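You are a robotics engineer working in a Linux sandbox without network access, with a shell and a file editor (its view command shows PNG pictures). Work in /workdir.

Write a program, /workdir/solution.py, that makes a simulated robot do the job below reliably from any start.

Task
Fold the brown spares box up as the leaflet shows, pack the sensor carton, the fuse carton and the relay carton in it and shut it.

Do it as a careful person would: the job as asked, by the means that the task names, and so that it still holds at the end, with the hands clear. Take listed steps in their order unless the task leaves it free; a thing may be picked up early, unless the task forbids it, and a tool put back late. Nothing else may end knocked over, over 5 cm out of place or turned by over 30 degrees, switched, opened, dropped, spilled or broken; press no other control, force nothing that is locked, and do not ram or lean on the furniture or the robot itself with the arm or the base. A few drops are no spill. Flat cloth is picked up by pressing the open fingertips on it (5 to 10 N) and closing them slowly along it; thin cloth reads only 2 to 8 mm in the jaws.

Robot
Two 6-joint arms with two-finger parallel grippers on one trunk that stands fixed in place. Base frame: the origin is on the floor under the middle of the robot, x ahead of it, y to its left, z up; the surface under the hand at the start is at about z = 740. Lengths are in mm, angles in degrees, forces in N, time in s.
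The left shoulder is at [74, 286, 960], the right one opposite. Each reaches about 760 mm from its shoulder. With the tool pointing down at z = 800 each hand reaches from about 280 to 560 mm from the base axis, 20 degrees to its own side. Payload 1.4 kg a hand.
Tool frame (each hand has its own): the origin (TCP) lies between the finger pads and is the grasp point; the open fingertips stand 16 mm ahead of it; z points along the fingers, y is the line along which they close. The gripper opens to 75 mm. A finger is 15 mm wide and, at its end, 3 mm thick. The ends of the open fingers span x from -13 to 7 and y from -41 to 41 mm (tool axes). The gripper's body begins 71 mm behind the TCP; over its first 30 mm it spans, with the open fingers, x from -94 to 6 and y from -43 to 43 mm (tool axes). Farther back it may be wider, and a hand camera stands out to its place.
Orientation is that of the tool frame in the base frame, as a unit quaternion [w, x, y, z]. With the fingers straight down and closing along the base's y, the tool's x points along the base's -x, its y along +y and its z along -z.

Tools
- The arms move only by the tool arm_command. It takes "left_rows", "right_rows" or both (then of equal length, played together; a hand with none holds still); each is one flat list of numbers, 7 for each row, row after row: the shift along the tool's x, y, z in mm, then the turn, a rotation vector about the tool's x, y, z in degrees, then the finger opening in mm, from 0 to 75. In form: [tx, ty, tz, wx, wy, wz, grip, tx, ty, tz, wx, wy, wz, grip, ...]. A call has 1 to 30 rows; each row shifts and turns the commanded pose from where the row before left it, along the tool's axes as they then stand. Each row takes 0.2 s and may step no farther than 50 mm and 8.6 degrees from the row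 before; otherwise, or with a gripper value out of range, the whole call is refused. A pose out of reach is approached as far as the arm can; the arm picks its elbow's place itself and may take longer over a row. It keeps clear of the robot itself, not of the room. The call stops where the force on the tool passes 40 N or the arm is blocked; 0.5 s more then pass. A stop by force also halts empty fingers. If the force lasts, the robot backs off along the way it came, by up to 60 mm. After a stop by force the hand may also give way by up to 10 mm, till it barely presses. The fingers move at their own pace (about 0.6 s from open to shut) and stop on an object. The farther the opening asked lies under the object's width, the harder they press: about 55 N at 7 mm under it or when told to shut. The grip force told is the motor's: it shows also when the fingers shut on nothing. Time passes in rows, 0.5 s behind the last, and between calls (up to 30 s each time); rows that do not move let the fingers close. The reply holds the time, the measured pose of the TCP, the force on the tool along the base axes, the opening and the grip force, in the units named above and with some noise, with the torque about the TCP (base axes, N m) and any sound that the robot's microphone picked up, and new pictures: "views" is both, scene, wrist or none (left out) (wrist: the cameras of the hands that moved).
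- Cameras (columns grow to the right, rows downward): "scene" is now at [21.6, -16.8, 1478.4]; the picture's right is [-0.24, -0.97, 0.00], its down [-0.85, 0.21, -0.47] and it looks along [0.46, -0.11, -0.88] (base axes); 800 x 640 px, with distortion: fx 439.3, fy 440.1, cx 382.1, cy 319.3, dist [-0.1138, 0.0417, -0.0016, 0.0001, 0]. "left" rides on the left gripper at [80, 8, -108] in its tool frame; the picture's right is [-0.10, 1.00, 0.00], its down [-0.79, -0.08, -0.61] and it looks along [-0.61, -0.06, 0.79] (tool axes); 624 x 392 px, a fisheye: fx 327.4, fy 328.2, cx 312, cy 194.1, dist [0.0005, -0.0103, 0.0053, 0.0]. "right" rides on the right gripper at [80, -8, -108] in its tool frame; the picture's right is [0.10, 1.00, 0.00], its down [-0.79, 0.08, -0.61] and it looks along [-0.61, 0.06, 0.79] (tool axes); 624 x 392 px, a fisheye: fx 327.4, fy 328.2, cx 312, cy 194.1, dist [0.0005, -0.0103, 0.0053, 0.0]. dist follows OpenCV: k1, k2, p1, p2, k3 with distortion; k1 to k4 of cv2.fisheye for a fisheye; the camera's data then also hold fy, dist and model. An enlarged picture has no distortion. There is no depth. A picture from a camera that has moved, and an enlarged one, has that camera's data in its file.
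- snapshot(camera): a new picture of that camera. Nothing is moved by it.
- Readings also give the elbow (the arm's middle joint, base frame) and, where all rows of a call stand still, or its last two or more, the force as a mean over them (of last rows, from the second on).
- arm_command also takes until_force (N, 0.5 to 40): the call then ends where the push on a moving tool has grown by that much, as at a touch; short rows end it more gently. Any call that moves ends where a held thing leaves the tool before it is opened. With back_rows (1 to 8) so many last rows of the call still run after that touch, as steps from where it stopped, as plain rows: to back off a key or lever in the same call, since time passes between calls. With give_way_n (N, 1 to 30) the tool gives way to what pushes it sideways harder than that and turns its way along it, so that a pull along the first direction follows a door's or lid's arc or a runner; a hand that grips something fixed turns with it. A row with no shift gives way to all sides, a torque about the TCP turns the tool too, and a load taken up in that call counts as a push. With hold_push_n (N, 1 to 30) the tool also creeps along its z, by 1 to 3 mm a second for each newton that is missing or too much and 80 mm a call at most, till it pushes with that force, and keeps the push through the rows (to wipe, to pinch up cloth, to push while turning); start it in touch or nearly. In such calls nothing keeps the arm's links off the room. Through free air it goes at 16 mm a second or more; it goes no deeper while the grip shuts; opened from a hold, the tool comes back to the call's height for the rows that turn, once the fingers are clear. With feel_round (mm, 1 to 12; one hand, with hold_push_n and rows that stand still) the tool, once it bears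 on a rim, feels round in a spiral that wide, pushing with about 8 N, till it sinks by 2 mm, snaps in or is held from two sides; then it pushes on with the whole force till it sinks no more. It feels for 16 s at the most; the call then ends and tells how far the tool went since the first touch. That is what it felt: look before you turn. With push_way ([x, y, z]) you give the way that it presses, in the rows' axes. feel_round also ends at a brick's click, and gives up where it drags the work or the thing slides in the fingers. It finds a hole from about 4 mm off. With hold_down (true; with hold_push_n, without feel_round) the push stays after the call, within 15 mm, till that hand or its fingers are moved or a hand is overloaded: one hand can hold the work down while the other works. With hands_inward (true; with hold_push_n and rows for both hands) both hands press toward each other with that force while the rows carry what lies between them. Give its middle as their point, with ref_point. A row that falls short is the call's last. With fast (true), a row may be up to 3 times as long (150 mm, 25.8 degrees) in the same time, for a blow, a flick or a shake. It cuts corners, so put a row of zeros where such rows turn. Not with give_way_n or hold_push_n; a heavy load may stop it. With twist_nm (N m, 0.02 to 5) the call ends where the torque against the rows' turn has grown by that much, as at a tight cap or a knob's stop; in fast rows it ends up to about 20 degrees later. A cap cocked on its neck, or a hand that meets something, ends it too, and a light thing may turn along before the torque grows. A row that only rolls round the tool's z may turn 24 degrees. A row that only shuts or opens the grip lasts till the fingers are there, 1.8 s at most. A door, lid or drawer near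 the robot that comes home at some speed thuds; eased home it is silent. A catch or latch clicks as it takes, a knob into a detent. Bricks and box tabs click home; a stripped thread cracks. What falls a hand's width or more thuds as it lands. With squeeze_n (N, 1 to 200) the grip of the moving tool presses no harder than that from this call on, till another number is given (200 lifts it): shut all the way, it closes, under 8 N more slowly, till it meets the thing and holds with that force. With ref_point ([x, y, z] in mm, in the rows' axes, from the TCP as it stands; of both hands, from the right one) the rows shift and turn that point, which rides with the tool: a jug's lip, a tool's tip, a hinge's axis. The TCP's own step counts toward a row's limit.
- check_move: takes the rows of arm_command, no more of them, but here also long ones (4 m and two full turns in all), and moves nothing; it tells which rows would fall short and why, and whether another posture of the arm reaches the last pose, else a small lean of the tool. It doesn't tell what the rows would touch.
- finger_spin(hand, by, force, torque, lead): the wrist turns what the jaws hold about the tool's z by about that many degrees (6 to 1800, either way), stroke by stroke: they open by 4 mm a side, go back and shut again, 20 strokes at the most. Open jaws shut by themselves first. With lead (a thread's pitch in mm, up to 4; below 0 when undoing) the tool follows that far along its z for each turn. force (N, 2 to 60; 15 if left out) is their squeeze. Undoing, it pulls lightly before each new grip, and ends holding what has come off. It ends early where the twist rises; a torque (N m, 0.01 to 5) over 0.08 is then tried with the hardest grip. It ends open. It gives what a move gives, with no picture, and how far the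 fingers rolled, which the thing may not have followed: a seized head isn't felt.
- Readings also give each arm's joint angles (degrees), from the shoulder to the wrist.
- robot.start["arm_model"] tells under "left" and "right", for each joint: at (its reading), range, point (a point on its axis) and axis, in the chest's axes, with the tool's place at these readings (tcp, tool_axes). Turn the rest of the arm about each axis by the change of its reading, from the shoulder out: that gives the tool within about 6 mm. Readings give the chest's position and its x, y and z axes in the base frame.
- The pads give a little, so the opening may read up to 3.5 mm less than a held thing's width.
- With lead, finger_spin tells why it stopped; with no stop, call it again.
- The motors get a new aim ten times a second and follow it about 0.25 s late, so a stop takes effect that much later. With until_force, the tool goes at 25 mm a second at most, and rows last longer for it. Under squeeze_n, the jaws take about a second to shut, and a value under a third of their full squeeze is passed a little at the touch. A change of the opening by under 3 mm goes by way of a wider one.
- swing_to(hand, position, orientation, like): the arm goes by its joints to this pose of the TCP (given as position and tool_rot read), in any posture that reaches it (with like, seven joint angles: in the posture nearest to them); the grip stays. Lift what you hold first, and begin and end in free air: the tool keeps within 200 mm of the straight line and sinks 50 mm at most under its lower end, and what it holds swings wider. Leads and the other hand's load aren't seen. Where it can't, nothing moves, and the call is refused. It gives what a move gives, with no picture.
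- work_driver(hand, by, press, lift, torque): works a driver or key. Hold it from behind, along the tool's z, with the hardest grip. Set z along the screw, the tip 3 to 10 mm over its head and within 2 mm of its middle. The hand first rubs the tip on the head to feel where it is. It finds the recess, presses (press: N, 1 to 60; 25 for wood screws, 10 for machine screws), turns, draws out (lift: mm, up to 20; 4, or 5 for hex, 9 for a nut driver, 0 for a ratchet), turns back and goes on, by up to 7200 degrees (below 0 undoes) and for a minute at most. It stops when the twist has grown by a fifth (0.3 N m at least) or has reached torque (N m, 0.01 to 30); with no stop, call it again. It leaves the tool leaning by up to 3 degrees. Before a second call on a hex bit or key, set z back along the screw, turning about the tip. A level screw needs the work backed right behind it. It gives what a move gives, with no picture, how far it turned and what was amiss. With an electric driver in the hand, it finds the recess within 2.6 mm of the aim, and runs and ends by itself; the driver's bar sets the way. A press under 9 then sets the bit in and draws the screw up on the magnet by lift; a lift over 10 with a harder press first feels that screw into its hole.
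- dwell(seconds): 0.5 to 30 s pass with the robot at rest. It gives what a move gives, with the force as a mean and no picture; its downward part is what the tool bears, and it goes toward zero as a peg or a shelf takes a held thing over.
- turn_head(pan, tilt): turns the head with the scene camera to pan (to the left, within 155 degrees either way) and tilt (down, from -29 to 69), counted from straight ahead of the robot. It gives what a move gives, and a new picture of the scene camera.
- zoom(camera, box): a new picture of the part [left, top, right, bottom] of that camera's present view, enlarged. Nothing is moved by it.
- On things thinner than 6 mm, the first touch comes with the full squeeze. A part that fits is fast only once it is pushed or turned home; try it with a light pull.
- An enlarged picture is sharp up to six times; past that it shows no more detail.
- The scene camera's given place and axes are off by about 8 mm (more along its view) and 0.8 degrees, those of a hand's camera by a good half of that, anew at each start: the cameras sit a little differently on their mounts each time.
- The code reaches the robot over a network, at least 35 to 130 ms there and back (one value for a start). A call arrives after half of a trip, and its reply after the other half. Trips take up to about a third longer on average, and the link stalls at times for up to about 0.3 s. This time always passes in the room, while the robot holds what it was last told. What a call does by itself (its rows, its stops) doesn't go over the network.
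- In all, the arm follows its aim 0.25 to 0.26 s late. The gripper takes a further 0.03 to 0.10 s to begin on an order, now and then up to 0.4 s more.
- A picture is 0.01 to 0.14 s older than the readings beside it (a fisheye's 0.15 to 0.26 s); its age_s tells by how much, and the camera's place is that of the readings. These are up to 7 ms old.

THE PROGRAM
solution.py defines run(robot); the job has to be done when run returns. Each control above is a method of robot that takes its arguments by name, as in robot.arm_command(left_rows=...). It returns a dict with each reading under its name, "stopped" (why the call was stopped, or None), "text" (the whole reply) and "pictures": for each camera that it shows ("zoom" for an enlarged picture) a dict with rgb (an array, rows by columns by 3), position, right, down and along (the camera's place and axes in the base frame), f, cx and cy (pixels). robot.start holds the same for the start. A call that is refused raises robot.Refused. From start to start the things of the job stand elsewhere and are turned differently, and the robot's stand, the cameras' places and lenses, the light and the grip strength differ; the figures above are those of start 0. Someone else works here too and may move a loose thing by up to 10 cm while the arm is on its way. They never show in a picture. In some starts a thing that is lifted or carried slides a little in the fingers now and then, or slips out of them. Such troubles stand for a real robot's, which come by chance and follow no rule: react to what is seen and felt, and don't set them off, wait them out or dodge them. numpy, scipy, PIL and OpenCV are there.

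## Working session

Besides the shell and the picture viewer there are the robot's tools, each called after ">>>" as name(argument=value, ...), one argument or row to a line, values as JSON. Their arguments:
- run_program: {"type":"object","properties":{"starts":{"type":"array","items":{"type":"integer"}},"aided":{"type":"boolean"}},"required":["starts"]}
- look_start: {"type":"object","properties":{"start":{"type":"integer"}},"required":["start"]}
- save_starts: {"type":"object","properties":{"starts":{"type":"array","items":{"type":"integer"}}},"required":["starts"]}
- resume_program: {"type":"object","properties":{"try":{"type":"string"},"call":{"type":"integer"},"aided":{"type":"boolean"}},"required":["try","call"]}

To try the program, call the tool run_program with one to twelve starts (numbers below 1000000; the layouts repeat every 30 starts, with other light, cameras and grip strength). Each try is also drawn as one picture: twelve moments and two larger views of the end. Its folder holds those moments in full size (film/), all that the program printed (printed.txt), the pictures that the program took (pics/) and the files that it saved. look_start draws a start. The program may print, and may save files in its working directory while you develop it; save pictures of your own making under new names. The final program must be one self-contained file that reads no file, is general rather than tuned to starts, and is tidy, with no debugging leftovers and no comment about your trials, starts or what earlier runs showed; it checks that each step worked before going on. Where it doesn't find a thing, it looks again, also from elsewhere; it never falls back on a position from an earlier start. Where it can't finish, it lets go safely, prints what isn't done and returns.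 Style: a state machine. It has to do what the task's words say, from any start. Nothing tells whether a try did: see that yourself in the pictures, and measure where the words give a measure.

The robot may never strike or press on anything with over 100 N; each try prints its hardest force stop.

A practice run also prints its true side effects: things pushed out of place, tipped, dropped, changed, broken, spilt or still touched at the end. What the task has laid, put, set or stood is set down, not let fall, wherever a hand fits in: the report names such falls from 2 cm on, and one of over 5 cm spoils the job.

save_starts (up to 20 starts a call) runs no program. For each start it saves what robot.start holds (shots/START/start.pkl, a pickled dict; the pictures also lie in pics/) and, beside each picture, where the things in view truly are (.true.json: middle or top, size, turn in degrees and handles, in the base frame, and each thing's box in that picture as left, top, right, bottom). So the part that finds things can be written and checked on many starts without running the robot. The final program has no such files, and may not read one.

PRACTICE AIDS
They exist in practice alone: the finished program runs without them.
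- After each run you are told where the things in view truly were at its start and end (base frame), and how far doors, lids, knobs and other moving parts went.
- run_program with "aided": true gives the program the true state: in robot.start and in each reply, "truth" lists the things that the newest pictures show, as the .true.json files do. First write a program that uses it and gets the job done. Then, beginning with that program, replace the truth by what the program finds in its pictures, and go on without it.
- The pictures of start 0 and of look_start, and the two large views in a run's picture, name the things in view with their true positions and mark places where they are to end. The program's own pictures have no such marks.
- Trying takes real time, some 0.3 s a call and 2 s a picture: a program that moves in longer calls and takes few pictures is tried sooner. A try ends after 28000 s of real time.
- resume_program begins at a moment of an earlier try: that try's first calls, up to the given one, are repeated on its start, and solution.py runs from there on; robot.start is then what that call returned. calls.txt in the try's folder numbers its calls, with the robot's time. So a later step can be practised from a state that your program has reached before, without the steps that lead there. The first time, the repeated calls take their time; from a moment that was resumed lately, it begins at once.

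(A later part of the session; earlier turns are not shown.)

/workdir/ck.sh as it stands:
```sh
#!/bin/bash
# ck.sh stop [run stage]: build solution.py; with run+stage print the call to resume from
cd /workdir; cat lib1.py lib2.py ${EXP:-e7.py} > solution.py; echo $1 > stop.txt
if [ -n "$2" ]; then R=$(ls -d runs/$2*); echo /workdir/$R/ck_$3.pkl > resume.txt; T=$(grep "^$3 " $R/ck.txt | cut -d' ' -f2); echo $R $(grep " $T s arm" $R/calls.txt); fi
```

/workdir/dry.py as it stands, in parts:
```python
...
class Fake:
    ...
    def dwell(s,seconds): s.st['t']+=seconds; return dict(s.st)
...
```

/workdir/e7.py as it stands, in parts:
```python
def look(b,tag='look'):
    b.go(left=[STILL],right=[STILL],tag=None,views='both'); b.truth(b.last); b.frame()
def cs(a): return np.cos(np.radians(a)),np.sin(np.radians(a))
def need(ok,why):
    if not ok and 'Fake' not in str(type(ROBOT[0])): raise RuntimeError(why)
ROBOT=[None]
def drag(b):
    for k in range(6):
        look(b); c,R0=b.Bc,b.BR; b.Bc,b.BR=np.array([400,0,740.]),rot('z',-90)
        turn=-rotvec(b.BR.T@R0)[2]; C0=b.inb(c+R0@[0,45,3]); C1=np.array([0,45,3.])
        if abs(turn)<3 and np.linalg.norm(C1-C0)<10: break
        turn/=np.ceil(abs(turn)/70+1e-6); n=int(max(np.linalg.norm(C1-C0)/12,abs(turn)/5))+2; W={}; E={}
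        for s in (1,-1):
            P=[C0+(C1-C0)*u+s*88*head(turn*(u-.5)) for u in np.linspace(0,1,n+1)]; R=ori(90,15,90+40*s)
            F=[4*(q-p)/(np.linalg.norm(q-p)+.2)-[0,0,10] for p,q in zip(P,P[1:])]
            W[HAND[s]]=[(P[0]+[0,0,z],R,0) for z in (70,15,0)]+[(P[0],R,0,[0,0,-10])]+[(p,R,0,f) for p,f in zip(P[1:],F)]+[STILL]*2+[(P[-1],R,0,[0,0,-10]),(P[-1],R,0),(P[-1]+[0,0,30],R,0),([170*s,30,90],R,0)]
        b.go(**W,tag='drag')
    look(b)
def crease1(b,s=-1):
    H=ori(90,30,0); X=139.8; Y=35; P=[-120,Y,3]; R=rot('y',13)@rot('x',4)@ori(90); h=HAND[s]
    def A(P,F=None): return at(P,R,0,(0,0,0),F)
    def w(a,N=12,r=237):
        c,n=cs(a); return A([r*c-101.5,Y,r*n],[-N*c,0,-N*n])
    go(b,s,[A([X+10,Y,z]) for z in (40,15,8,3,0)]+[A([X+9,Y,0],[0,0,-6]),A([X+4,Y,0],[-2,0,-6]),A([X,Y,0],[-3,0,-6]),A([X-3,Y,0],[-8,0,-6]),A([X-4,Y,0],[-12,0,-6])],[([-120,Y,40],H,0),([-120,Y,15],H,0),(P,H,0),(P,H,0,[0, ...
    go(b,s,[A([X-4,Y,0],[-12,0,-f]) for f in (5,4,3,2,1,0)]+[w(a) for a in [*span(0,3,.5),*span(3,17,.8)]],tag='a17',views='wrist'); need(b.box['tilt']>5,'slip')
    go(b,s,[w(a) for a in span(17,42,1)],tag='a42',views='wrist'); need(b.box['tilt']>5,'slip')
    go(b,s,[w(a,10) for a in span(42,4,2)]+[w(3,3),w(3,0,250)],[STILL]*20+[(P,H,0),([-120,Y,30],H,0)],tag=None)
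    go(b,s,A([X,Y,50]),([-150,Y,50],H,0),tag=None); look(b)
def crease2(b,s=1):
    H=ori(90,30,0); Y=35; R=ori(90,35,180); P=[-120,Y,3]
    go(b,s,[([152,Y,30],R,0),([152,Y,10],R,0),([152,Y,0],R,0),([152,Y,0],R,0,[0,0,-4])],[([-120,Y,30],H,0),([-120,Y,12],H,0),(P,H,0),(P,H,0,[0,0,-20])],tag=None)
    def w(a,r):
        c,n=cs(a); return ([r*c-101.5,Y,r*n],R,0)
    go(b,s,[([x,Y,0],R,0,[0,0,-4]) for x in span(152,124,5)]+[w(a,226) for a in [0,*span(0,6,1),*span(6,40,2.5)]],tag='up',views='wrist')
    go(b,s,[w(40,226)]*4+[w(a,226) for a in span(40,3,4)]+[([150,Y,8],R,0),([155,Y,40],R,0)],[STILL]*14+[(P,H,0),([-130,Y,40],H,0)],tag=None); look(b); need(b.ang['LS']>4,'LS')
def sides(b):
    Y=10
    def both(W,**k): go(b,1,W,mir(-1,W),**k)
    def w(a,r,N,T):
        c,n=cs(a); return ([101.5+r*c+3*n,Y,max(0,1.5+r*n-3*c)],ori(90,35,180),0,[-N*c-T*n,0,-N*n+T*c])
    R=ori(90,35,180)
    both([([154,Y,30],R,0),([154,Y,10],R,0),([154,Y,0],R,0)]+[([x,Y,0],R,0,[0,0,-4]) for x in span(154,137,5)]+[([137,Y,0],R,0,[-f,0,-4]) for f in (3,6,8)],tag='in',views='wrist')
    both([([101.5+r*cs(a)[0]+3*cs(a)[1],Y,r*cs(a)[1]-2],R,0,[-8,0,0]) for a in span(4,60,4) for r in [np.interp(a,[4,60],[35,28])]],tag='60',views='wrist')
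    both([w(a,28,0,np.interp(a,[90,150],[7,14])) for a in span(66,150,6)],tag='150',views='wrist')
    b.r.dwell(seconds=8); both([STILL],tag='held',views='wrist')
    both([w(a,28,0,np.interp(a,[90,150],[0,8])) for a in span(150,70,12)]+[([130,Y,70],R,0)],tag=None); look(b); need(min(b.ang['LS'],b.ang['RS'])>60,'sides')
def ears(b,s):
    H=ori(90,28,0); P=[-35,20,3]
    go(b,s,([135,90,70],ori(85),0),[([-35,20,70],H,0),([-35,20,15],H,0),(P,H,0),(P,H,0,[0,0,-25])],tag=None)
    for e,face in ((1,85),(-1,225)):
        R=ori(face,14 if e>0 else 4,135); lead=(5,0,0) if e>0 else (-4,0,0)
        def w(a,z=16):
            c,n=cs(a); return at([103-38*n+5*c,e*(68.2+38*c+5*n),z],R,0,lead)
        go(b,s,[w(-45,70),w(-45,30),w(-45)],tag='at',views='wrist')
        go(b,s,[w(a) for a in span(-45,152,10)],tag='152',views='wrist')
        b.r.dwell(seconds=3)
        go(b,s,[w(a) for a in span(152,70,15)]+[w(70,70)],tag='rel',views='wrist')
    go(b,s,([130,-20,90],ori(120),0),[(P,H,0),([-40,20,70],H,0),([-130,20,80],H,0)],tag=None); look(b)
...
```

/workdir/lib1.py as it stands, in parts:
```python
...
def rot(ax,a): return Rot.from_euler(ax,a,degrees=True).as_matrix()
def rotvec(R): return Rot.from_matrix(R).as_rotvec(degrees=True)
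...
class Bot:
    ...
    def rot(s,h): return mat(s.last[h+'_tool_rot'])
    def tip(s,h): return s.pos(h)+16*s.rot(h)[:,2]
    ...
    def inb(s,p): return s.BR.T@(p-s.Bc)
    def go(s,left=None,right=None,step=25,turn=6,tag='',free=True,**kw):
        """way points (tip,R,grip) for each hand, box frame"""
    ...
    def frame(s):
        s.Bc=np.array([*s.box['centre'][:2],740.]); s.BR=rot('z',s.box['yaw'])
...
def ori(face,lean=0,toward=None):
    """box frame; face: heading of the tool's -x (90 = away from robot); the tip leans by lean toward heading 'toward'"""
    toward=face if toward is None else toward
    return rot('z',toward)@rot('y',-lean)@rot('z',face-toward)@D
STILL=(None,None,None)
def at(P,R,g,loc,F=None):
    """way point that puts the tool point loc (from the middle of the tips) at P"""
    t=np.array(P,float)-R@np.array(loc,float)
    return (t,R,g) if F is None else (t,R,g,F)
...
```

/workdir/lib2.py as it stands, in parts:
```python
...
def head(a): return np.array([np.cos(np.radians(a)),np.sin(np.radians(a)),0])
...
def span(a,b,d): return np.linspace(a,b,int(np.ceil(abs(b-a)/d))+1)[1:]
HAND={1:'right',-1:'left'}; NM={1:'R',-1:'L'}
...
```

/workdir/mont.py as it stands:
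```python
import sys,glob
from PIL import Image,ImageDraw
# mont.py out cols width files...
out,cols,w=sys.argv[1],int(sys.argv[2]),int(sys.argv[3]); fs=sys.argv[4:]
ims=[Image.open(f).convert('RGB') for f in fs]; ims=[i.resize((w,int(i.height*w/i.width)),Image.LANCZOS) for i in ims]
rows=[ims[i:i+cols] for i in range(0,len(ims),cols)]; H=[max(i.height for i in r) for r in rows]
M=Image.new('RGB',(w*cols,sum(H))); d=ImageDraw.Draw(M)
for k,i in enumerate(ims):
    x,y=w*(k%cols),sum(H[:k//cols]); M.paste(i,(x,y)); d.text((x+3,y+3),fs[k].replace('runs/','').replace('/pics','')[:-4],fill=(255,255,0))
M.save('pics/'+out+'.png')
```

>>> run_program(
  starts=[9],
  aided=true,
)

```text
start 9: the program crashed; ended at 59 s after 18 calls; force stops 0; side effects: spares box right side is still touched; picture: runs/042_start9/film.png
truly, at the start (base frame, mm): brown spares box middle [382.0, -9.0, 741.0], turned -100.0 degrees; sensor carton middle [440.0, 360.0, 752.0], turned -113.0 degrees; brown spares box inside top [383.0, -9.0, 743.0], turned -100.0 degrees; fuse carton middle [457.0, -315.0, 750.0], turned -175.0 degrees; relay carton middle [311.0, -227.0, 753.0], turned 16.0 degrees; brown spares box left front ear middle [312.0, 126.0, 741.0], turned to 0.0 degrees (shut 90.0, open 0.0); brown spares box front wall middle [292.0, 7.0, 741.0], turned to -0.0 degrees (shut 90.0, open 0.0); brown spares box left side middle [403.0, 110.0, 741.0], turned to 0.0 degrees (shut 90.0, open 0.0); brown spares box wall top middle [270.0, 11.0, 741.0], turned to -0.0 degrees (shut 90.0, open 0.0); brown spares box inner wall middle [249.0, 15.0, 741.0], turned to -0.0 degrees (shut 90.0, open 0.0); brown spares box left back ear middle [491.0, 94.0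, 741.0], turned to 0.0 degrees (shut 90.0, open 0.0); brown spares box back wall middle [471.0, -24.0, 741.0], turned to -0.0 degrees (shut 90.0, open 0.0); brown spares box right front ear middle [271.0, -111.0, 741.0], turned to 0.0 degrees (shut 90.0, open 0.0); brown spares box right side middle [361.0, -127.0, 741.0], turned to 0.0 degrees (shut 90.0, open 0.0); brown spares box right back ear middle [449.0, -143.0, 741.0], turned to 0.0 degrees (shut 90.0, open 0.0); brown spares box left lid wing middle [577.0, 70.0, 741.0], turned to 0.0 degrees (shut 90.0, open 0.0)
truly, at the end (base frame, mm): brown spares box middle [394.0, 0.0, 741.0], turned -95.0 degrees; sensor carton middle [440.0, 360.0, 752.0], turned -113.0 degrees; brown spares box inside top [396.0, 0.0, 743.0], turned -95.0 degrees; fuse carton middle [457.0, -315.0, 750.0], turned -175.0 degrees; relay carton middle [311.0, -227.0, 753.0], turned 16.0 degrees; brown spares box right side middle [382.0, -120.0, 741.0], turned to -0.1 degrees (shut 90.0, open 0.0); brown spares box right back ear middle [472.0, -129.0, 742.0], turned to 0.9 degrees (shut 90.0, open 0.0); brown spares box right front ear middle [291.0, -111.0, 742.0], turned to 0.1 degrees (shut 90.0, open 0.0); brown spares box back wall middle [484.0, -9.0, 742.0], turned to 0.3 degrees (shut 90.0, open 0.0); brown spares box right lid wing middle [561.0, -128.0, 742.0], turned to 1.4 degrees (shut 90.0, open 0.0); brown spares box left side middle [406.0, 120.0, 742.0], turned to 0.9 degrees (shut 90.0, open 0.0); brown spares box front wall middle [304.0, 8.0, 742.0], turned to -0.0 degrees (shut 90.0, open 0.0); brown spares box left back ear middle [495.0, 111.0, 742.0], turned to 0.2 degrees (shut 90.0, open 0.0); brown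 spares box wall top middle [281.0, 11.0, 742.0], turned to -0.0 degrees (shut 90.0, open 0.0); brown spares box lid middle [569.0, -17.0, 742.0], turned to -0.4 degrees (shut 90.0, open 0.0); brown spares box left front ear middle [314.0, 128.0, 742.0], turned to -0.1 degrees (shut 90.0, open 0.0)
truly, parts that move: brown spares box left front ear turns from 90 (shut) to 0 (open) degrees: 0 at the start, -0.1 to 0 on the way, -0.1 at the end; brown spares box front wall turns from 90 (shut) to 0 (open) degrees: -0 at the start, -0 to -0 on the way, -0 at the end; brown spares box left side turns from 90 (shut) to 0 (open) degrees: 0 at the start, -0.1 to 2.3 on the way, 0.9 at the end; brown spares box wall top turns from 90 (shut) to 0 (open) degrees: -0 at the start, -0 to -0 on the way, -0 at the end; brown spares box inner wall turns from 90 (shut) to 0 (open) degrees: -0 at the start, -0 to -0 on the way, -0 at the end; brown spares box left back ear turns from 90 (shut) to 0 (open) degrees: 0 at the start, 0 to 0.4 on the way, 0.2 at the end; brown spares box back wall turns from 90 (shut) to 0 (open) degrees: -0 at the start, -0 to 3.4 on the way, 0.3 at the end; brown spares box right front ear turns from 90 (shut) to 0 (open) degrees: 0 at the start, 0 to 0.1 on the way, 0.1 at the end
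 2.4  4.5 -0.4] g 0.0
3 drag   t8.7 r tip [168.1  33.1  90.6] err [-1.9  3.1  0.6] F [-1.5  4.6 -0.2] g 0.0
       box [391, -2, 741] -97 tilt 0
5 drag   t15.2 l tip [-168.9   33.2   90. ] err [ 1.1  3.2 -0. ] F [ 1.   5.5 -0.8] g 0.0
5 drag   t15.2 r tip [169.1  31.6  90.3] err [-0.9  1.6  0.3] F [-1.8  5.7 -0.9] g 0.0
       box [392, -2, 741] -96 tilt 0
7 drag   t21.7 l tip [-170.    32.6   89.9] err [ 0.   2.6 -0.1] F [1.1 5.6 0.7] g 0.0
7 drag   t21.7 r tip [169.3  32.9  89.9] err [-0.7  2.9 -0.1] F [-2.   5.3  0.3] g 0.0
       box [393, -1, 741] -96 tilt 0
9 drag   t28.2 l tip [-170.3   33.4   90. ] err [-0.3  3.4 -0. ] F [1.1 6.  0.5] g 0.0
9 drag   t28.2 r tip [169.5  33.5  90.4] err [-0.5  3.5  0.4] F [-1.7  5.8  0.4] g 0.0
11 drag   t34.8 l tip [-169.1   32.5   89.5] err [ 0.9  2.5 -0.5] F [1.2 4.4 0.2] g 0.0
11 drag   t34.8 r tip [168.9  33.2  90.4] err [-1.1  3.2  0.4] F [-1.   4.9 -0.9] g 0.0
       box [394, -1, 741] -96 tilt 0
13 drag   t41.3 l tip [-170.1   33.6   90. ] err [-0.1  3.6 -0. ] F [ 1.2  5.  -0.7] g 0.0
13 drag   t41.3 r tip [168.5  31.8  91.4] err [-1.5  1.8  1.4] F [-1.2  3.9 -0.5] g 0.0
== crease1
17 a17    t53.3 l tip [-125.6   35.1   58.6] err [ -0.5   0.1 -10.7] F [-8.1 -0.5 -1.9] g 0.0
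       BW=3 LS=2 RLW=1 RS=13 box [394, -3, 765] -95 tilt 13
18 a42    t58.9 l tip [-48.9  24.1 143.4] err [ 25.7 -10.9 -15.2] F [-3.7 -8.8 -1.8] g 0.0
       RLW=1 box [394, 0, 741] -95 tilt 0
Traceback (most recent call last):
  File "solution.py", line 252, in run
    def run(robot): ROBOT[0]=robot; stages(robot,[drag,crease1,crease2,sides,ears_r,ears_l])
                                    ~~~~~~^^^^^^^^^^^^^^^^^^^^^^^^^^^^^^^^^^^^^^^^^^^^^^^^^^
  File "solution.py", line 189, in stages
    print('==',st.__name__); st(b); b.go(left=[STILL],tag=None)
                             ~~^^^
  File "solution.py", line 217, in crease1
    go(b,s,[w(a) for a in span(17,42,1)],tag='a42',views='wrist'); need(b.box['tilt']>5,'slip')
                                                                   ~~~~^^^^^^^^^^^^^^^^^^^^^^^^
  File "solution.py", line 196, in need
    if not ok and 'Fake' not in str(type(ROBOT[0])): raise RuntimeError(why)
                                                     ^^^^^^^^^^^^^^^^^^^^^^^
RuntimeError: slip
```

```bash
cd /workdir && python3 - <<'E'
s=open('e7.py').read()
a=s.index('def drag'); z=s.index('def crease2')
s=s[:a]+'''def drag(b):
    for k in range(6):
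        look(b); c,R0=b.Bc,b.BR; b.Bc,b.BR=np.array([400,0,740.]),rot('z',-90)
        turn=-rotvec(b.BR.T@R0)[2]; C0=b.inb(c+R0@[0,45,3]); C1=np.array([0,45,3.])
        if abs(turn)<4 and np.linalg.norm(C1-C0)<12: break
        turn/=np.ceil(abs(turn)/70+1e-6); n=int(max(np.linalg.norm(C1-C0)/12,abs(turn)/5))+2
        P={HAND[s]:[C0+(C1-C0)*u+s*88*head(turn*(u-.5)) for u in np.linspace(0,1,n+1)] for s in (1,-1)}; R={HAND[s]:ori(90,15,90+40*s) for s in (1,-1)}
        b.go(**{h:[(P[h][0]+[0,0,z],R[h],0) for z in (70,15,0)]+[(P[h][0],R[h],0,[0,0,-10])] for h in P},tag=None)
        off={h:b.inb(b.tip(h))-P[h][0] for h in P}
        b.go(**{h:[(q,R[h],0,5*(q-p)/(np.linalg.norm(q-p)+.2)-[0,0,10]) for p,q in zip(P[h],P[h][1:])] for h in P},tag=None)
        for _ in range(3):
            e={h:(P[h][-1]+off[h]-b.inb(b.tip(h)))*[1,1,0] for h in P}; print('   e',*e.values())
            if max(map(np.linalg.norm,e.values()))<4: break
            b.go(**{h:[(None,None,None,b.BR.T@b.F[h]+.4*e[h]),STILL] for h in P},tag=None)
        b.go(**{HAND[s]:[(None,None,None,[0,0,-10]),(None,None,None,[0,0,0]),(P[HAND[s]][-1]+[0,0,30],None,0),([150*s,30,70],None,0)] for s in (1,-1)},tag=None)
    b.frame()
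def crease1(b,s=-1):
  for g,lean,N in ((70,6,15),(0,12,17),(70,8,13),(0,16,17)):
    H=ori(90,30,0); X=139.8; Y=35; P=[-120,Y,3]; R=rot('y',lean)@rot('x',2)@ori(90); h=HAND[s]
    def A(P,F=None): return at(P,R,g,(0,-g/2,0),F)
    def w(a,N=N,r=237):
        c,n=cs(a); T=min(a*.2,2); return A([r*c-101.5,Y,r*n],[-N*c-T*n,0,-N*n+T*c])
    go(b,s,[A([X+10,Y,z]) for z in (40,15,8,3,0)]+[A([X+9,Y,0],[0,0,-6]),A([X+4,Y,0],[-2,0,-6]),A([X,Y,0],[-3,0,-6]),A([X-3,Y,0],[-8,0,-6]),A([X-4,Y,0],[-12,0,-6]),A([X-4,Y,0],[-N,0,-6])],[([-120,Y,40],H,0),([-120,Y,15],H,0),(P,H,0),(P,H,0,[0,0,-26]),(P,H,0,[5,0,-26])],tag=None)
    go(b,s,[A([X-4,Y,0],[-N,0,-f]) for f in (5,4,3,2,1,0)]+[w(a) for a in [*span(0,3,.5),*span(3,17,.8)]],tag='a17',views='wrist')
    if b.box['tilt']>5: go(b,s,[w(a) for a in span(17,40,1)],tag='a40',views='wrist')
    ok=b.box['tilt']>5
    if ok: go(b,s,[w(a) for a in span(40,4,2)]+[w(3,6),w(3,0,250)],[STILL]*19+[(P,H,0),([-120,Y,30],H,0)],tag=None)
    go(b,s,A([X,Y,50]),[([-120,Y,20],H,0),([-150,Y,50],H,0)],tag=None); look(b)
    if ok: break
'''+s[z:]
s=s.replace("b.ang['LS']","b.ang.get('LS',0)").replace("b.ang['RS']","b.ang.get('RS',0)")
open('e7.py','w').write(s)
E
./ck.sh none; python3 dry.py 400 0 -90
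```

```text
       box [400, 0, 741] -90 tilt 0
== drag
== crease1
   a17 13.8;   a17 26.6;   a17 39.4;   a17 52.2;== crease2
   up 63.8;== sides
   in 72.6;   60 76.0;   150 79.4;   held 88.2;== ears_r
   at 97.6;   152 102.2;   rel 107.6;   at 113.6;   152 118.2;   rel 123.6;== ears_l
   at 136.2;   152 140.8;   rel 146.2;   at 152.2;   152 156.8;   rel 162.2;
```

>>> run_program(
  starts=[9],
  aided=true,
)

```text
start 9: the program crashed; ended at 102 s after 45 calls; force stops 1, the hardest at 40 N; side effects: none; picture: runs/043_start9/film.png
truly, at the start (base frame, mm): brown spares box middle [382.0, -9.0, 741.0], turned -100.0 degrees; sensor carton middle [440.0, 360.0, 752.0], turned -113.0 degrees; brown spares box inside top [383.0, -9.0, 743.0], turned -100.0 degrees; fuse carton middle [457.0, -315.0, 750.0], turned -175.0 degrees; relay carton middle [311.0, -227.0, 753.0], turned 16.0 degrees; brown spares box left front ear middle [312.0, 126.0, 741.0], turned to 0.0 degrees (shut 90.0, open 0.0); brown spares box front wall middle [292.0, 7.0, 741.0], turned to -0.0 degrees (shut 90.0, open 0.0); brown spares box left side middle [403.0, 110.0, 741.0], turned to 0.0 degrees (shut 90.0, open 0.0); brown spares box wall top middle [270.0, 11.0, 741.0], turned to -0.0 degrees (shut 90.0, open 0.0); brown spares box inner wall middle [249.0, 15.0, 741.0], turned to -0.0 degrees (shut 90.0, open 0.0); brown spares box left back ear middle [491.0, 94.0, 741.0], turned to 0.0 degrees (shut 90.0, open 0.0); brown spares box back wall middle [471.0, -24.0, 741.0], turned to -0.0 degrees (shut 90.0, open 0.0); brown spares box right front ear middle [271.0, -111.0, 741.0], turned to 0.0 degrees (shut 90.0, open 0.0); brown spares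 box right side middle [361.0, -127.0, 741.0], turned to 0.0 degrees (shut 90.0, open 0.0); brown spares box right back ear middle [449.0, -143.0, 741.0], turned to 0.0 degrees (shut 90.0, open 0.0); brown spares box left lid wing middle [577.0, 70.0, 741.0], turned to 0.0 degrees (shut 90.0, open 0.0)
truly, at the end (base frame, mm): brown spares box middle [398.0, 25.0, 742.0], turned -94.0 degrees; sensor carton middle [440.0, 360.0, 752.0], turned -113.0 degrees; brown spares box inside top [400.0, 25.0, 743.0], turned -94.0 degrees; fuse carton middle [457.0, -315.0, 750.0], turned -175.0 degrees; relay carton middle [311.0, -227.0, 753.0], turned 16.0 degrees; brown spares box left side middle [405.0, 127.0, 761.0], turned to 88.2 degrees (shut 90.0, open 0.0); brown spares box right side middle [390.0, -95.0, 746.0], turned to 14.8 degrees (shut 90.0, open 0.0); brown spares box left back ear middle [495.0, 126.0, 760.0], turned to -14.2 degrees (shut 90.0, open 0.0); brown spares box right back ear middle [479.0, -101.0, 747.0], turned to 1.2 degrees (shut 90.0, open 0.0); brown spares box left front ear middle [315.0, 139.0, 760.0], turned to -13.8 degrees (shut 90.0, open 0.0); brown spares box right front ear middle [298.0, -88.0, 746.0], turned to 0.1 degrees (shut 90.0, open 0.0); brown spares box back wall middle [489.0, 19.0, 742.0], turned to -0.0 degrees (shut 90.0, open 0.0); brown spares box front wall middle [308.0, 32.0, 742.0], turned to 0.3 degrees (shut 90.0, open 0.0); brown spares box left lid wing middle [585.0, 123.0, 742.0], turned to 1.4 degrees (shut 90.0, open 0.0); brown spares box right lid wing middle [569.0, -98.0, 742.0], turned to 1.4 degrees (shut 90.0, open 0.0); brown spares box wall top middle [285.0, 33.0, 742.0], turned to -0.0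 degrees (shut 90.0, open 0.0)
truly, parts that move: brown spares box left front ear turns from 90 (shut) to 0 (open) degrees: 0 at the start, -30.9 to 0.1 on the way, -13.8 at the end; brown spares box front wall turns from 90 (shut) to 0 (open) degrees: -0 at the start, -0 to 0.9 on the way, 0.3 at the end; brown spares box left side turns from 90 (shut) to 0 (open) degrees: 0 at the start, -0.1 to 149 on the way, 88.2 at the end; brown spares box wall top turns from 90 (shut) to 0 (open) degrees: -0 at the start, -0 to -0 on the way, -0 at the end; brown spares box inner wall turns from 90 (shut) to 0 (open) degrees: -0 at the start, -0 to -0 on the way, -0 at the end; brown spares box left back ear turns from 90 (shut) to 0 (open) degrees: 0 at the start, -31.6 to 1 on the way, -14.2 at the end; brown spares box back wall turns from 90 (shut) to 0 (open) degrees: -0 at the start, -0 to 9.5 on the way, -0 at the end; brown spares box right front ear turns from 90 (shut) to 0 (open) degrees: 0 at the start, 0 to 0.1 on the way, 0.1 at the end
 742] -93 tilt 0
== sides
   ! stopped in row 11 (right hand): the force on the tool passed its limit at 40 N (the readings are from after the stop); the commanded pose is now the measured one
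39 in     t82.3 l tip [-138.9   10.1   -1.2] err [0. 0. 0.] F [ 0.3 -0.1  0.1] g 0.0
39 in     t82.3 r tip [143.1  12.4   4.5] err [0. 0. 0.] F [-0.6  0.2 -0.1] g 0.0
       LLW=2 LS=10 RBE=1 RLW=1 RS=15 box [399, 3, 742] -92 tilt 0
40 60     t86.0 l tip [-130.9   12.7   16.8] err [-12.8   2.7  -5.4] F [-8.7  0.3 -2.2] g 0.0
40 60     t86.0 r tip [134.5   2.3  10.1] err [ 16.4  -7.7 -12.1] F [ 9.4 -1.2 -2.4] g 0.0
       LLW=2 LS=22 RBE=1 RLW=1 RS=23 box [397, 4, 745] -94 tilt 2
41 150    t89.4 l tip [-100.7   12.5   15.8] err [-21.9   2.5  -2.2] F [-12.1  -4.9  15.4] g 0.0
41 150    t89.4 r tip [110.1  -2.3   0.4] err [ 31.3 -12.3 -17.7] F [15.6 -5.9 14.6] g 0.0
       LBE=-7 LFE=-7 LLW=1 LS=141 RBE=1 RS=8 box [399, 30, 741] -96 tilt 0
42 held   t98.9 l tip [-98.3  12.1  13.2] err [-19.5   2.1  -4.9] F [-10.9  -2.3  10.5] g 0.0
42 held   t98.9 r tip [110.1  -2.3   0.5] err [ 31.4 -12.3 -17.6] F [14.4 -4.3 13.6] g 0.0
       LBE=-32 LFE=-31 LLW=1 LS=149 RBE=1 RS=8 box [399, 30, 741] -96 tilt 0
       LBE=-14 LFE=-14 LLW=1 LS=88 RBE=1 RLW=1 RS=15 box [398, 25, 742] -94 tilt 0
Traceback (most recent call last):
  File "solution.py", line 259, in run
    def run(robot): ROBOT[0]=robot; stages(robot,[drag,crease1,crease2,sides,ears_r,ears_l])
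                                    ~~~~~~^^^^^^^^^^^^^^^^^^^^^^^^^^^^^^^^^^^^^^^^^^^^^^^^^^
  File "solution.py", line 189, in stages
    print('==',st.__name__); st(b); b.go(left=[STILL],tag=None)
                             ~~^^^
  File "solution.py", line 244, in sides
    both([w(a,28,0,np.interp(a,[90,150],[0,8])) for a in span(150,70,12)]+[([130,Y,70],R,0)],tag=None); look(b); need(min(b.ang.get('LS',0),b.ang.get('RS',0))>60,'sides')
                                                                                                                 ~~~~^^^^^^^^^^^^^^^^^^^^^^^^^^^^^^^^^^^^^^^^^^^^^^^^^^^^^
  File "solution.py", line 196, in need
    if not ok and 'Fake' not in str(type(ROBOT[0])): raise RuntimeError(why)
                                                     ^^^^^^^^^^^^^^^^^^^^^^^
RuntimeError: sides
```

```bash
cd /workdir && head -36 runs/043_start9/printed.txt | cut -c1-130; cat runs/043_start9/ck.txt; python3 mont.py a 4 400 $(ls runs/043_start9/pics/*_{left,right}.png | sort | tail -10 | head -8)
```

```text
       box [382, -9, 741] -100 tilt 0
== drag
   e [-3.7 12.5 -0. ] [-2.6 -2.5 -0. ]
   e [  5.6 -17.2  -0. ] [ 0.3 -3.2 -0. ]
   e [  8.4 -23.   -0. ] [ 0.2 -2.8  0. ]
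       box [395, 3, 742] -95 tilt 0
   e [-2.8 10.1 -0. ] [-1.2 -1.6 -0. ]
   e [-1.9  1.6 -0. ] [-1.2 -1.2 -0. ]
       box [396, 2, 741] -95 tilt 0
   e [-3.2  9.5 -0. ] [-1.5 -2.8 -0. ]
   e [-2.2  2.9 -0. ] [-1.4 -1.8 -0. ]
       box [396, 2, 741] -94 tilt 0
   e [-3.   7.5 -0. ] [-1.  -1.6 -0. ]
   e [-2.1  4.7 -0. ] [-0.8 -1.3 -0. ]
   e [  0.3 -19.   -0. ] [-0.6 -0.6 -0. ]
       box [399, 1, 741] -93 tilt 0
== crease1
28 a17    t50.0 l tip [-84.6  33.2  70.6] err [ 5.8 -1.8 -2.4] F [-10.1  -0.   -1.7] g 70.5
       BW=4 L=1 LS=2 RBE=1 RLW=2 RS=15 box [398, -2, 769] -93 tilt 16
29 a40    t55.3 l tip [-46.1  31.1 146.9] err [-0.9 -3.9 -9.1] F [-12.9  -6.8   2.3] g 70.3
       BW=10 L=4 LS=4 RBE=1 RLW=4 RS=35 box [397, -18, 802] -93 tilt 36
       RBE=1 RLW=2 RS=10 box [398, 1, 742] -93 tilt 0
== crease2
35 up     t73.0 r tip [ 85.7  36.6 141.7] err [14.1  1.6 -3.6] F [ 5.5 -0.5 -1.1] g 0.0
       BW=8 L=3 LLW=3 LS=30 RBE=1 RLW=1 RS=25 box [398, 19, 800] -93 tilt 34
       LLW=2 LS=9 RBE=1 RLW=1 RS=15 box [398, 2, 742] -93 tilt 0
== sides
   ! stopped in row 11 (right hand): the force on the tool passed its limit at 40 N (the readings are from after the stop); the co
39 in     t82.3 l tip [-138.9   10.1   -1.2] err [0. 0. 0.] F [ 0.3 -0.1  0.1] g 0.0
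39 in     t82.3 r tip [143.1  12.4   4.5] err [0. 0. 0.] F [-0.6  0.2 -0.1] g 0.0
       LLW=2 LS=10 RBE=1 RLW=1 RS=15 box [399, 3, 742] -92 tilt 0
40 60     t86.0 l tip [-130.9   12.7   16.8] err [-12.8   2.7  -5.4] F [-8.7  0.3 -2.2] g 0.0
40 60     t86.0 r tip [134.5   2.3  10.1] err [ 16.4  -7.7 -12.1] F [ 9.4 -1.2 -2.4] g 0.0
       LLW=2 LS=22 RBE=1 RLW=1 RS=23 box [397, 4, 745] -94 tilt 2
41 150    t89.4 l tip [-100.7   12.5   15.8] err [-21.9   2.5  -2.2] F [-12.1  -4.9  15.4] g 0.0
41 150    t89.4 r tip [110.1  -2.3   0.4] err [ 31.3 -12.3 -17.7] F [15.6 -5.9 14.6] g 0.0
drag 39.2
crease1 64.3
crease2 79.4
```

View /workdir/pics/a.png

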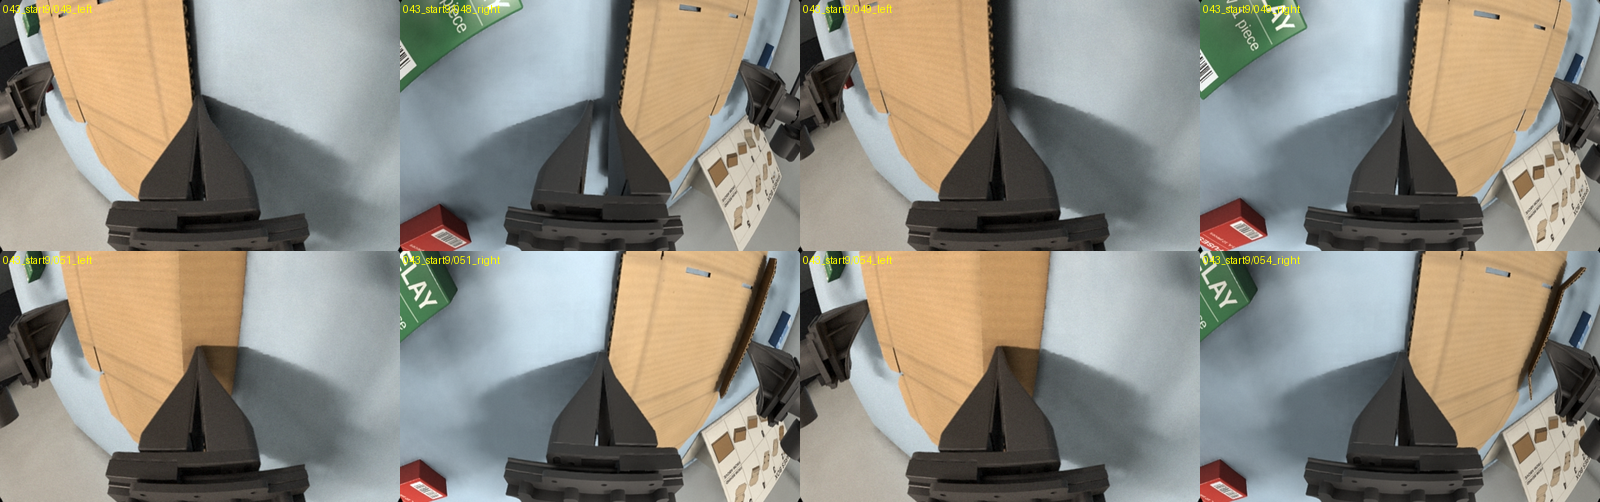

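```bash
cd /workdir && ls runs/043_start9 runs/043_start9/film; cat runs/043_start9/pics/048_right.json; python3 mont.py a 2 640 runs/043_start9/pics/048_right.png $(ls runs/043_start9/pics/*_right.png | tail -6 | head -1)
```

```text
runs/043_start9:
calls.txt
ck.txt
ck_crease1.pkl
ck_crease2.pkl
ck_drag.pkl
film
film.png
pics
printed.txt
solution.py

runs/043_start9/film:
00_0s.png
01_6s.png
02_13s.png
03_20s.png
04_28s.png
05_34s.png
06_50s.png
07_61s.png
08_73s.png
09_78s.png
10_98s.png
11_102s.png
{"position": [318.2, -211.9, 842.4], "right": [-0.0299, 0.8221, 0.5686], "down": [0.7688, -0.3446, 0.5386], "along": [0.6388, 0.4532, -0.6217], "f": 327.4, "cx": 312.0, "cy": 194.1, "fy": 328.2, "dist": [0.0005, -0.0103, 0.0053, 0.0], "model": "fisheye", "age_s": 0.206}
```

View /workdir/pics/a.png

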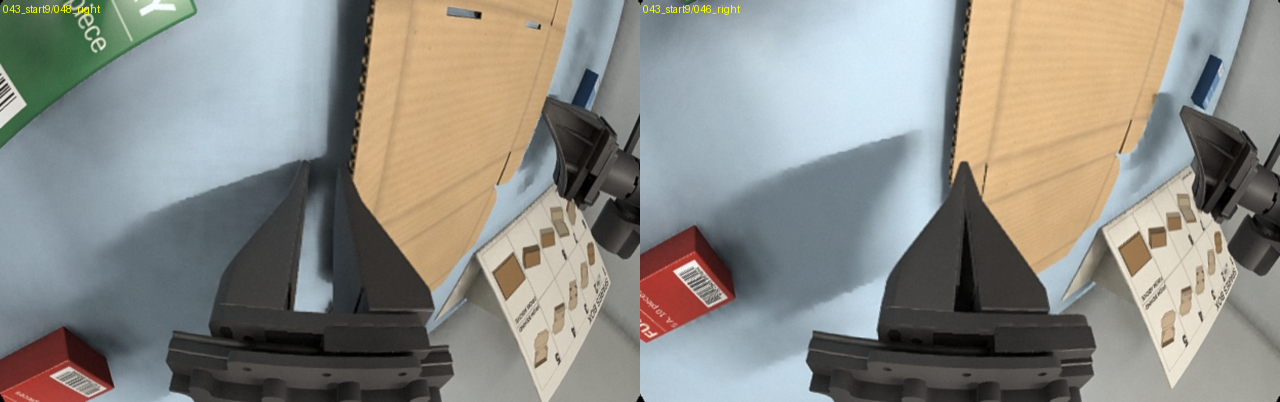

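```bash
cd /workdir
python3 - <<'E'
s=open('e7.py').read()
a=s.index('def sides'); z=s.index('def ears(')
s=s[:a]+'''def press(P,R,f,top=60):
    P=np.array(P,float); return [(P+[0,0,z],R,0) for z in (top,14,8,3,0)]+[(P,R,0,[0,0,-4]),(P,R,0,[0,0,-f])]
def unpress(P,R,top=60):
    P=np.array(P,float); return [(P,R,0),(P+[0,0,top],R,0)]
def side(b,s):
    Y=10; R=ori(90,33,180); H=ori(90,28,0); P=[-15,10,3]
    def w(a,r,N,T):
        c,n=cs(a); return ([101.5+r*c+3*n,Y,max(0,1.5+r*n-3*c)],R,0,[-N*c-T*n,0,-N*n+T*c])
    go(b,s,press([152,Y,0],R,4,40),press(P,H,25,50),tag=None)
    go(b,s,[([x,Y,0],R,0,[0,0,-3]) for x in span(152,137,5)]+[([137,Y,0],R,0,[-f,0,-3]) for f in (2,4,6,8)]+[w(a,np.interp(a,[4,70],[35,29]),np.interp(a,[20,70],[8,0]),np.interp(a,[4,25],[0,6])) for a in span(0,70,4)],tag='70',views='wrist')
    go(b,s,[w(a,28,0,np.interp(a,[90,150],[7,14])) for a in span(70,150,6)],tag='150',views='wrist')
    b.r.dwell(seconds=5); go(b,s,[STILL],tag='held',views='wrist')
    go(b,s,[w(a,28,0,np.interp(a,[90,150],[0,8])) for a in span(150,70,14)]+[([130,Y,70],R,0)],tag='rel',views='wrist')
    go(b,s,None,unpress(P,H,70),tag=None); look(b); need(b.ang.get(NM[s]+'S',0)>60,'side')
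def side_r(b): side(b,1)
def side_l(b): side(b,-1)
'''+s[z:]
s=s.replace(",sides,",",side_r,side_l,").replace("[([-35,20,70],H,0),([-35,20,15],H,0),(P,H,0),(P,H,0,[0,0,-25])]","press(P,H,22,70)")
open('e7.py','w').write(s)
E
./ck.sh none 043 crease2; python3 dry.py 400 0 -90 | tail -6
```

```text
runs/043_start9 38 79.4 s arm_command
   a17 13.8;   a17 26.6;   a17 39.4;   a17 52.2;== crease2
   up 63.8;== side_r
   70 78.8;   150 82.2;   held 88.0;   rel 90.4;== side_l
   70 103.2;   150 106.6;   held 112.4;   rel 114.8;== ears_r
   at 124.0;   152 128.6;   rel 134.0;   at 140.0;   152 144.6;   rel 150.0;== ears_l
   at 163.0;   152 167.6;   rel 173.0;   at 179.0;   152 183.6;   rel 189.0;
```

>>> resume_program(
  try="043_start9",
  call=38,
  aided=true,
)

```text
start 9: the program ran to its end; ended at 211 s after 42 calls; force stops 0; side effects: none; picture: runs/044_start9/film.png
truly, at the start (base frame, mm): brown spares box middle [382.0, -9.0, 741.0], turned -100.0 degrees; sensor carton middle [440.0, 360.0, 752.0], turned -113.0 degrees; brown spares box inside top [383.0, -9.0, 743.0], turned -100.0 degrees; fuse carton middle [457.0, -315.0, 750.0], turned -175.0 degrees; relay carton middle [311.0, -227.0, 753.0], turned 16.0 degrees; brown spares box left front ear middle [312.0, 126.0, 741.0], turned to 0.0 degrees (shut 90.0, open 0.0); brown spares box front wall middle [292.0, 7.0, 741.0], turned to -0.0 degrees (shut 90.0, open 0.0); brown spares box left side middle [403.0, 110.0, 741.0], turned to 0.0 degrees (shut 90.0, open 0.0); brown spares box wall top middle [270.0, 11.0, 741.0], turned to -0.0 degrees (shut 90.0, open 0.0); brown spares box inner wall middle [249.0, 15.0, 741.0], turned to -0.0 degrees (shut 90.0, open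 0.0); brown spares box left back ear middle [491.0, 94.0, 741.0], turned to 0.0 degrees (shut 90.0, open 0.0); brown spares box back wall middle [471.0, -24.0, 741.0], turned to -0.0 degrees (shut 90.0, open 0.0); brown spares box right front ear middle [271.0, -111.0, 741.0], turned to 0.0 degrees (shut 90.0, open 0.0); brown spares box right side middle [361.0, -127.0, 741.0], turned to 0.0 degrees (shut 90.0, open 0.0); brown spares box right back ear middle [449.0, -143.0, 741.0], turned to 0.0 degrees (shut 90.0, open 0.0); brown spares box left lid wing middle [577.0, 70.0, 741.0], turned to 0.0 degrees (shut 90.0, open 0.0)
truly, at the end (base frame, mm): brown spares box middle [401.0, -1.0, 742.0], turned -90.0 degrees; sensor carton middle [440.0, 360.0, 752.0], turned -113.0 degrees; brown spares box inside top [403.0, -1.0, 743.0], turned -90.0 degrees; fuse carton middle [457.0, -315.0, 750.0], turned -175.0 degrees; relay carton middle [311.0, -227.0, 753.0], turned 16.0 degrees; brown spares box right side middle [402.0, -105.0, 761.0], turned to 83.4 degrees (shut 90.0, open 0.0); brown spares box left side middle [401.0, 105.0, 760.0], turned to 76.3 degrees (shut 90.0, open 0.0); brown spares box right back ear middle [471.0, -83.0, 763.0], turned to 86.1 degrees (shut 90.0, open 0.0); brown spares box left front ear middle [336.0, 82.0, 765.0], turned to 96.8 degrees (shut 90.0, open 0.0); brown spares box left back ear middle [469.0, 84.0, 765.0], turned to 91.0 degrees (shut 90.0, open 0.0); brown spares box right front ear middle [320.0, -86.0, 762.0], turned to 54.4 degrees (shut 90.0, open 0.0); brown spares box back wall middle [492.0, -1.0, 742.0], turned to 0.0 degrees (shut 90.0, open 0.0); brown spares box front wall middle [311.0, -1.0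, 742.0], turned to 0.0 degrees (shut 90.0, open 0.0); brown spares box right lid wing middle [580.0, -112.0, 742.0], turned to 1.3 degrees (shut 90.0, open 0.0); brown spares box wall top middle [288.0, -1.0, 742.0], turned to -0.0 degrees (shut 90.0, open 0.0); brown spares box inner wall middle [266.0, -1.0, 742.0], turned to -0.0 degrees (shut 90.0, open 0.0)
truly, parts that move: brown spares box left front ear turns from 90 (shut) to 0 (open) degrees: 0 at the start, -7.7 to 169.5 on the way, 96.8 at the end; brown spares box front wall turns from 90 (shut) to 0 (open) degrees: -0 at the start, -0 to 0.9 on the way, 0 at the end; brown spares box left side turns from 90 (shut) to 0 (open) degrees: 0 at the start, -0.1 to 137.9 on the way, 76.3 at the end; brown spares box wall top turns from 90 (shut) to 0 (open) degrees: -0 at the start, -0 to -0 on the way, -0 at the end; brown spares box inner wall turns from 90 (shut) to 0 (open) degrees: -0 at the start, -0 to -0 on the way, -0 at the end; brown spares box left back ear turns from 90 (shut) to 0 (open) degrees: 0 at the start, -7.7 to 159.4 on the way, 91 at the end; brown spares box back wall turns from 90 (shut) to 0 (open) degrees: -0 at the start, -0 to 9.5 on the way, 0 at the end; brown spares box right front ear turns from 90 (shut) to 0 (open) degrees: 0 at the start, -24.1 to 94.9 on the way, 54.4 at the end
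5 RBE=-9 RFE=-10 RS=84 box [397, 2, 741] -93 tilt 0
50 held   t123.8 l tip [-81.2   7.4  12.1] err [-2.4 -2.6 -6. ] F [-6.6 -3.2 10.8] g 0.0
       LBE=-8 LFE=-8 LS=138 RBE=-9 RFE=-10 RS=84 box [397, 2, 741] -93 tilt 0
51 rel    t126.2 l tip [-129.5   16.    71. ] err [0.5 6.  1. ] F [ 0.6 -0.9 -0.9] g 0.0
       LS=81 RBE=-9 RFE=-10 RS=84 box [397, 2, 741] -93 tilt 0
       LLW=1 LS=81 RBE=-9 RFE=-10 RS=84 box [397, 2, 741] -93 tilt 0
== ears_r
56 at     t135.6 r tip [135.1  93.7  19.5] err [ 1.2 -2.8  2.7] F [-0.9  1.   1.2] g 0.0
       LS=81 RBE=-9 RLW=1 RS=84 box [397, 2, 741] -93 tilt 0
57 152    t140.3 r tip [80.2 47.4 17.6] err [-1.1  5.5  0.9] F [-3.5  4.9 -1.8] g 0.0
       LS=81 RBE=153 RFE=-9 RLW=1 RS=89 box [397, 2, 741] -93 tilt 0
58 rel    t146.3 r tip [66.9 95.5 70.2] err [-2.6  4.7 -0.6] F [ 0.1 -0.8 -1.5] g 0.0
       LS=81 RBE=87 RLW=1 RS=80 box [397, 2, 741] -93 tilt 0
59 at     t152.3 r tip [140.5 -91.3  15.9] err [ 4.3 -2.6 -0.1] F [0.2 0.6 1.1] g 0.0
       LS=80 RBE=87 RFE=-9 RS=80 box [397, 2, 741] -93 tilt 0
60 152    t156.9 r tip [ 80.4 -64.2  17. ] err [ -3.2 -30.1   1. ] F [-2.3 -7.   4.7] g 0.0
       LS=80 RBE=87 RFE=95 RS=93 box [401, -1, 741] -91 tilt 0
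61 rel    t163.0 r tip [ 67.6 -78.5  71.2] err [-4.3  4.6  1.2] F [ 0.7  0.4 -2.2] g 0.0
       LS=80 RBE=87 RFE=54 RS=83 box [402, -2, 741] -90 tilt 0
       LLW=1 LS=80 RBE=87 RFE=54 RS=83 box [402, -1, 742] -90 tilt 0
== ears_l
66 at     t176.1 l tip [-135.1   93.3   17.4] err [-1.2 -3.2  0.7] F [1.2 1.4 1.2] g 0.0
       LLW=1 LS=80 RBE=87 RFE=54 RS=83 box [401, -1, 741] -90 tilt 0
67 152    t180.8 l tip [-81.   45.5  14.9] err [ 0.2  3.6 -1.9] F [ 3.6  5.5 -1. ] g 0.0
       LBE=159 LLW=1 LS=76 RBE=86 RFE=54 RS=83 box [401, -1, 741] -90 tilt 0
68 rel    t186.8 l tip [-69.7  93.4  67.8] err [-0.2  2.5 -3. ] F [-0.1 -1.7 -1.4] g 0.0
       LBE=91 LLW=1 LS=72 RBE=86 RFE=54 RS=83 box [401, -1, 741] -90 tilt 0
69 at     t192.8 l tip [-138.4  -93.    15.9] err [-2.2 -4.2 -0.1] F [-0.5  0.4  2.3] g 0.0
       LBE=91 LS=72 RBE=86 RFE=54 RS=83 box [401, -1, 741] -90 tilt 0
70 152    t197.5 l tip [-83.5 -43.5  15.4] err [ 0.  -9.3 -0.6] F [-1.6 -3.8  1.9] g 0.0
       LBE=91 LFE=170 LS=76 RBE=86 RFE=54 RS=83 box [401, -1, 741] -90 tilt 0
71 rel    t203.5 l tip [-68.1 -80.4  70.5] err [3.7 2.7 0.5] F [-1.4  0.6 -2.3] g 0.0
       LBE=91 LFE=97 LS=76 RBE=86 RFE=54 RS=84 box [401, -1, 741] -90 tilt 0
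       LBE=91 LFE=97 LS=76 RBE=86 RFE=54 RLW=1 RS=83 box [401, -1, 742] -90 tilt 0
```

```bash
cd /workdir && R=runs/044_start9/pics; python3 mont.py a 3 530 $(ls $R/*_right.png | tail -5 | head -3) $(ls $R/*_left.png | tail -3|head -1) $(ls $R/*_left.png | tail -1) $(ls $R/*_scene.png | tail -1)
```

```text
(no output)
```

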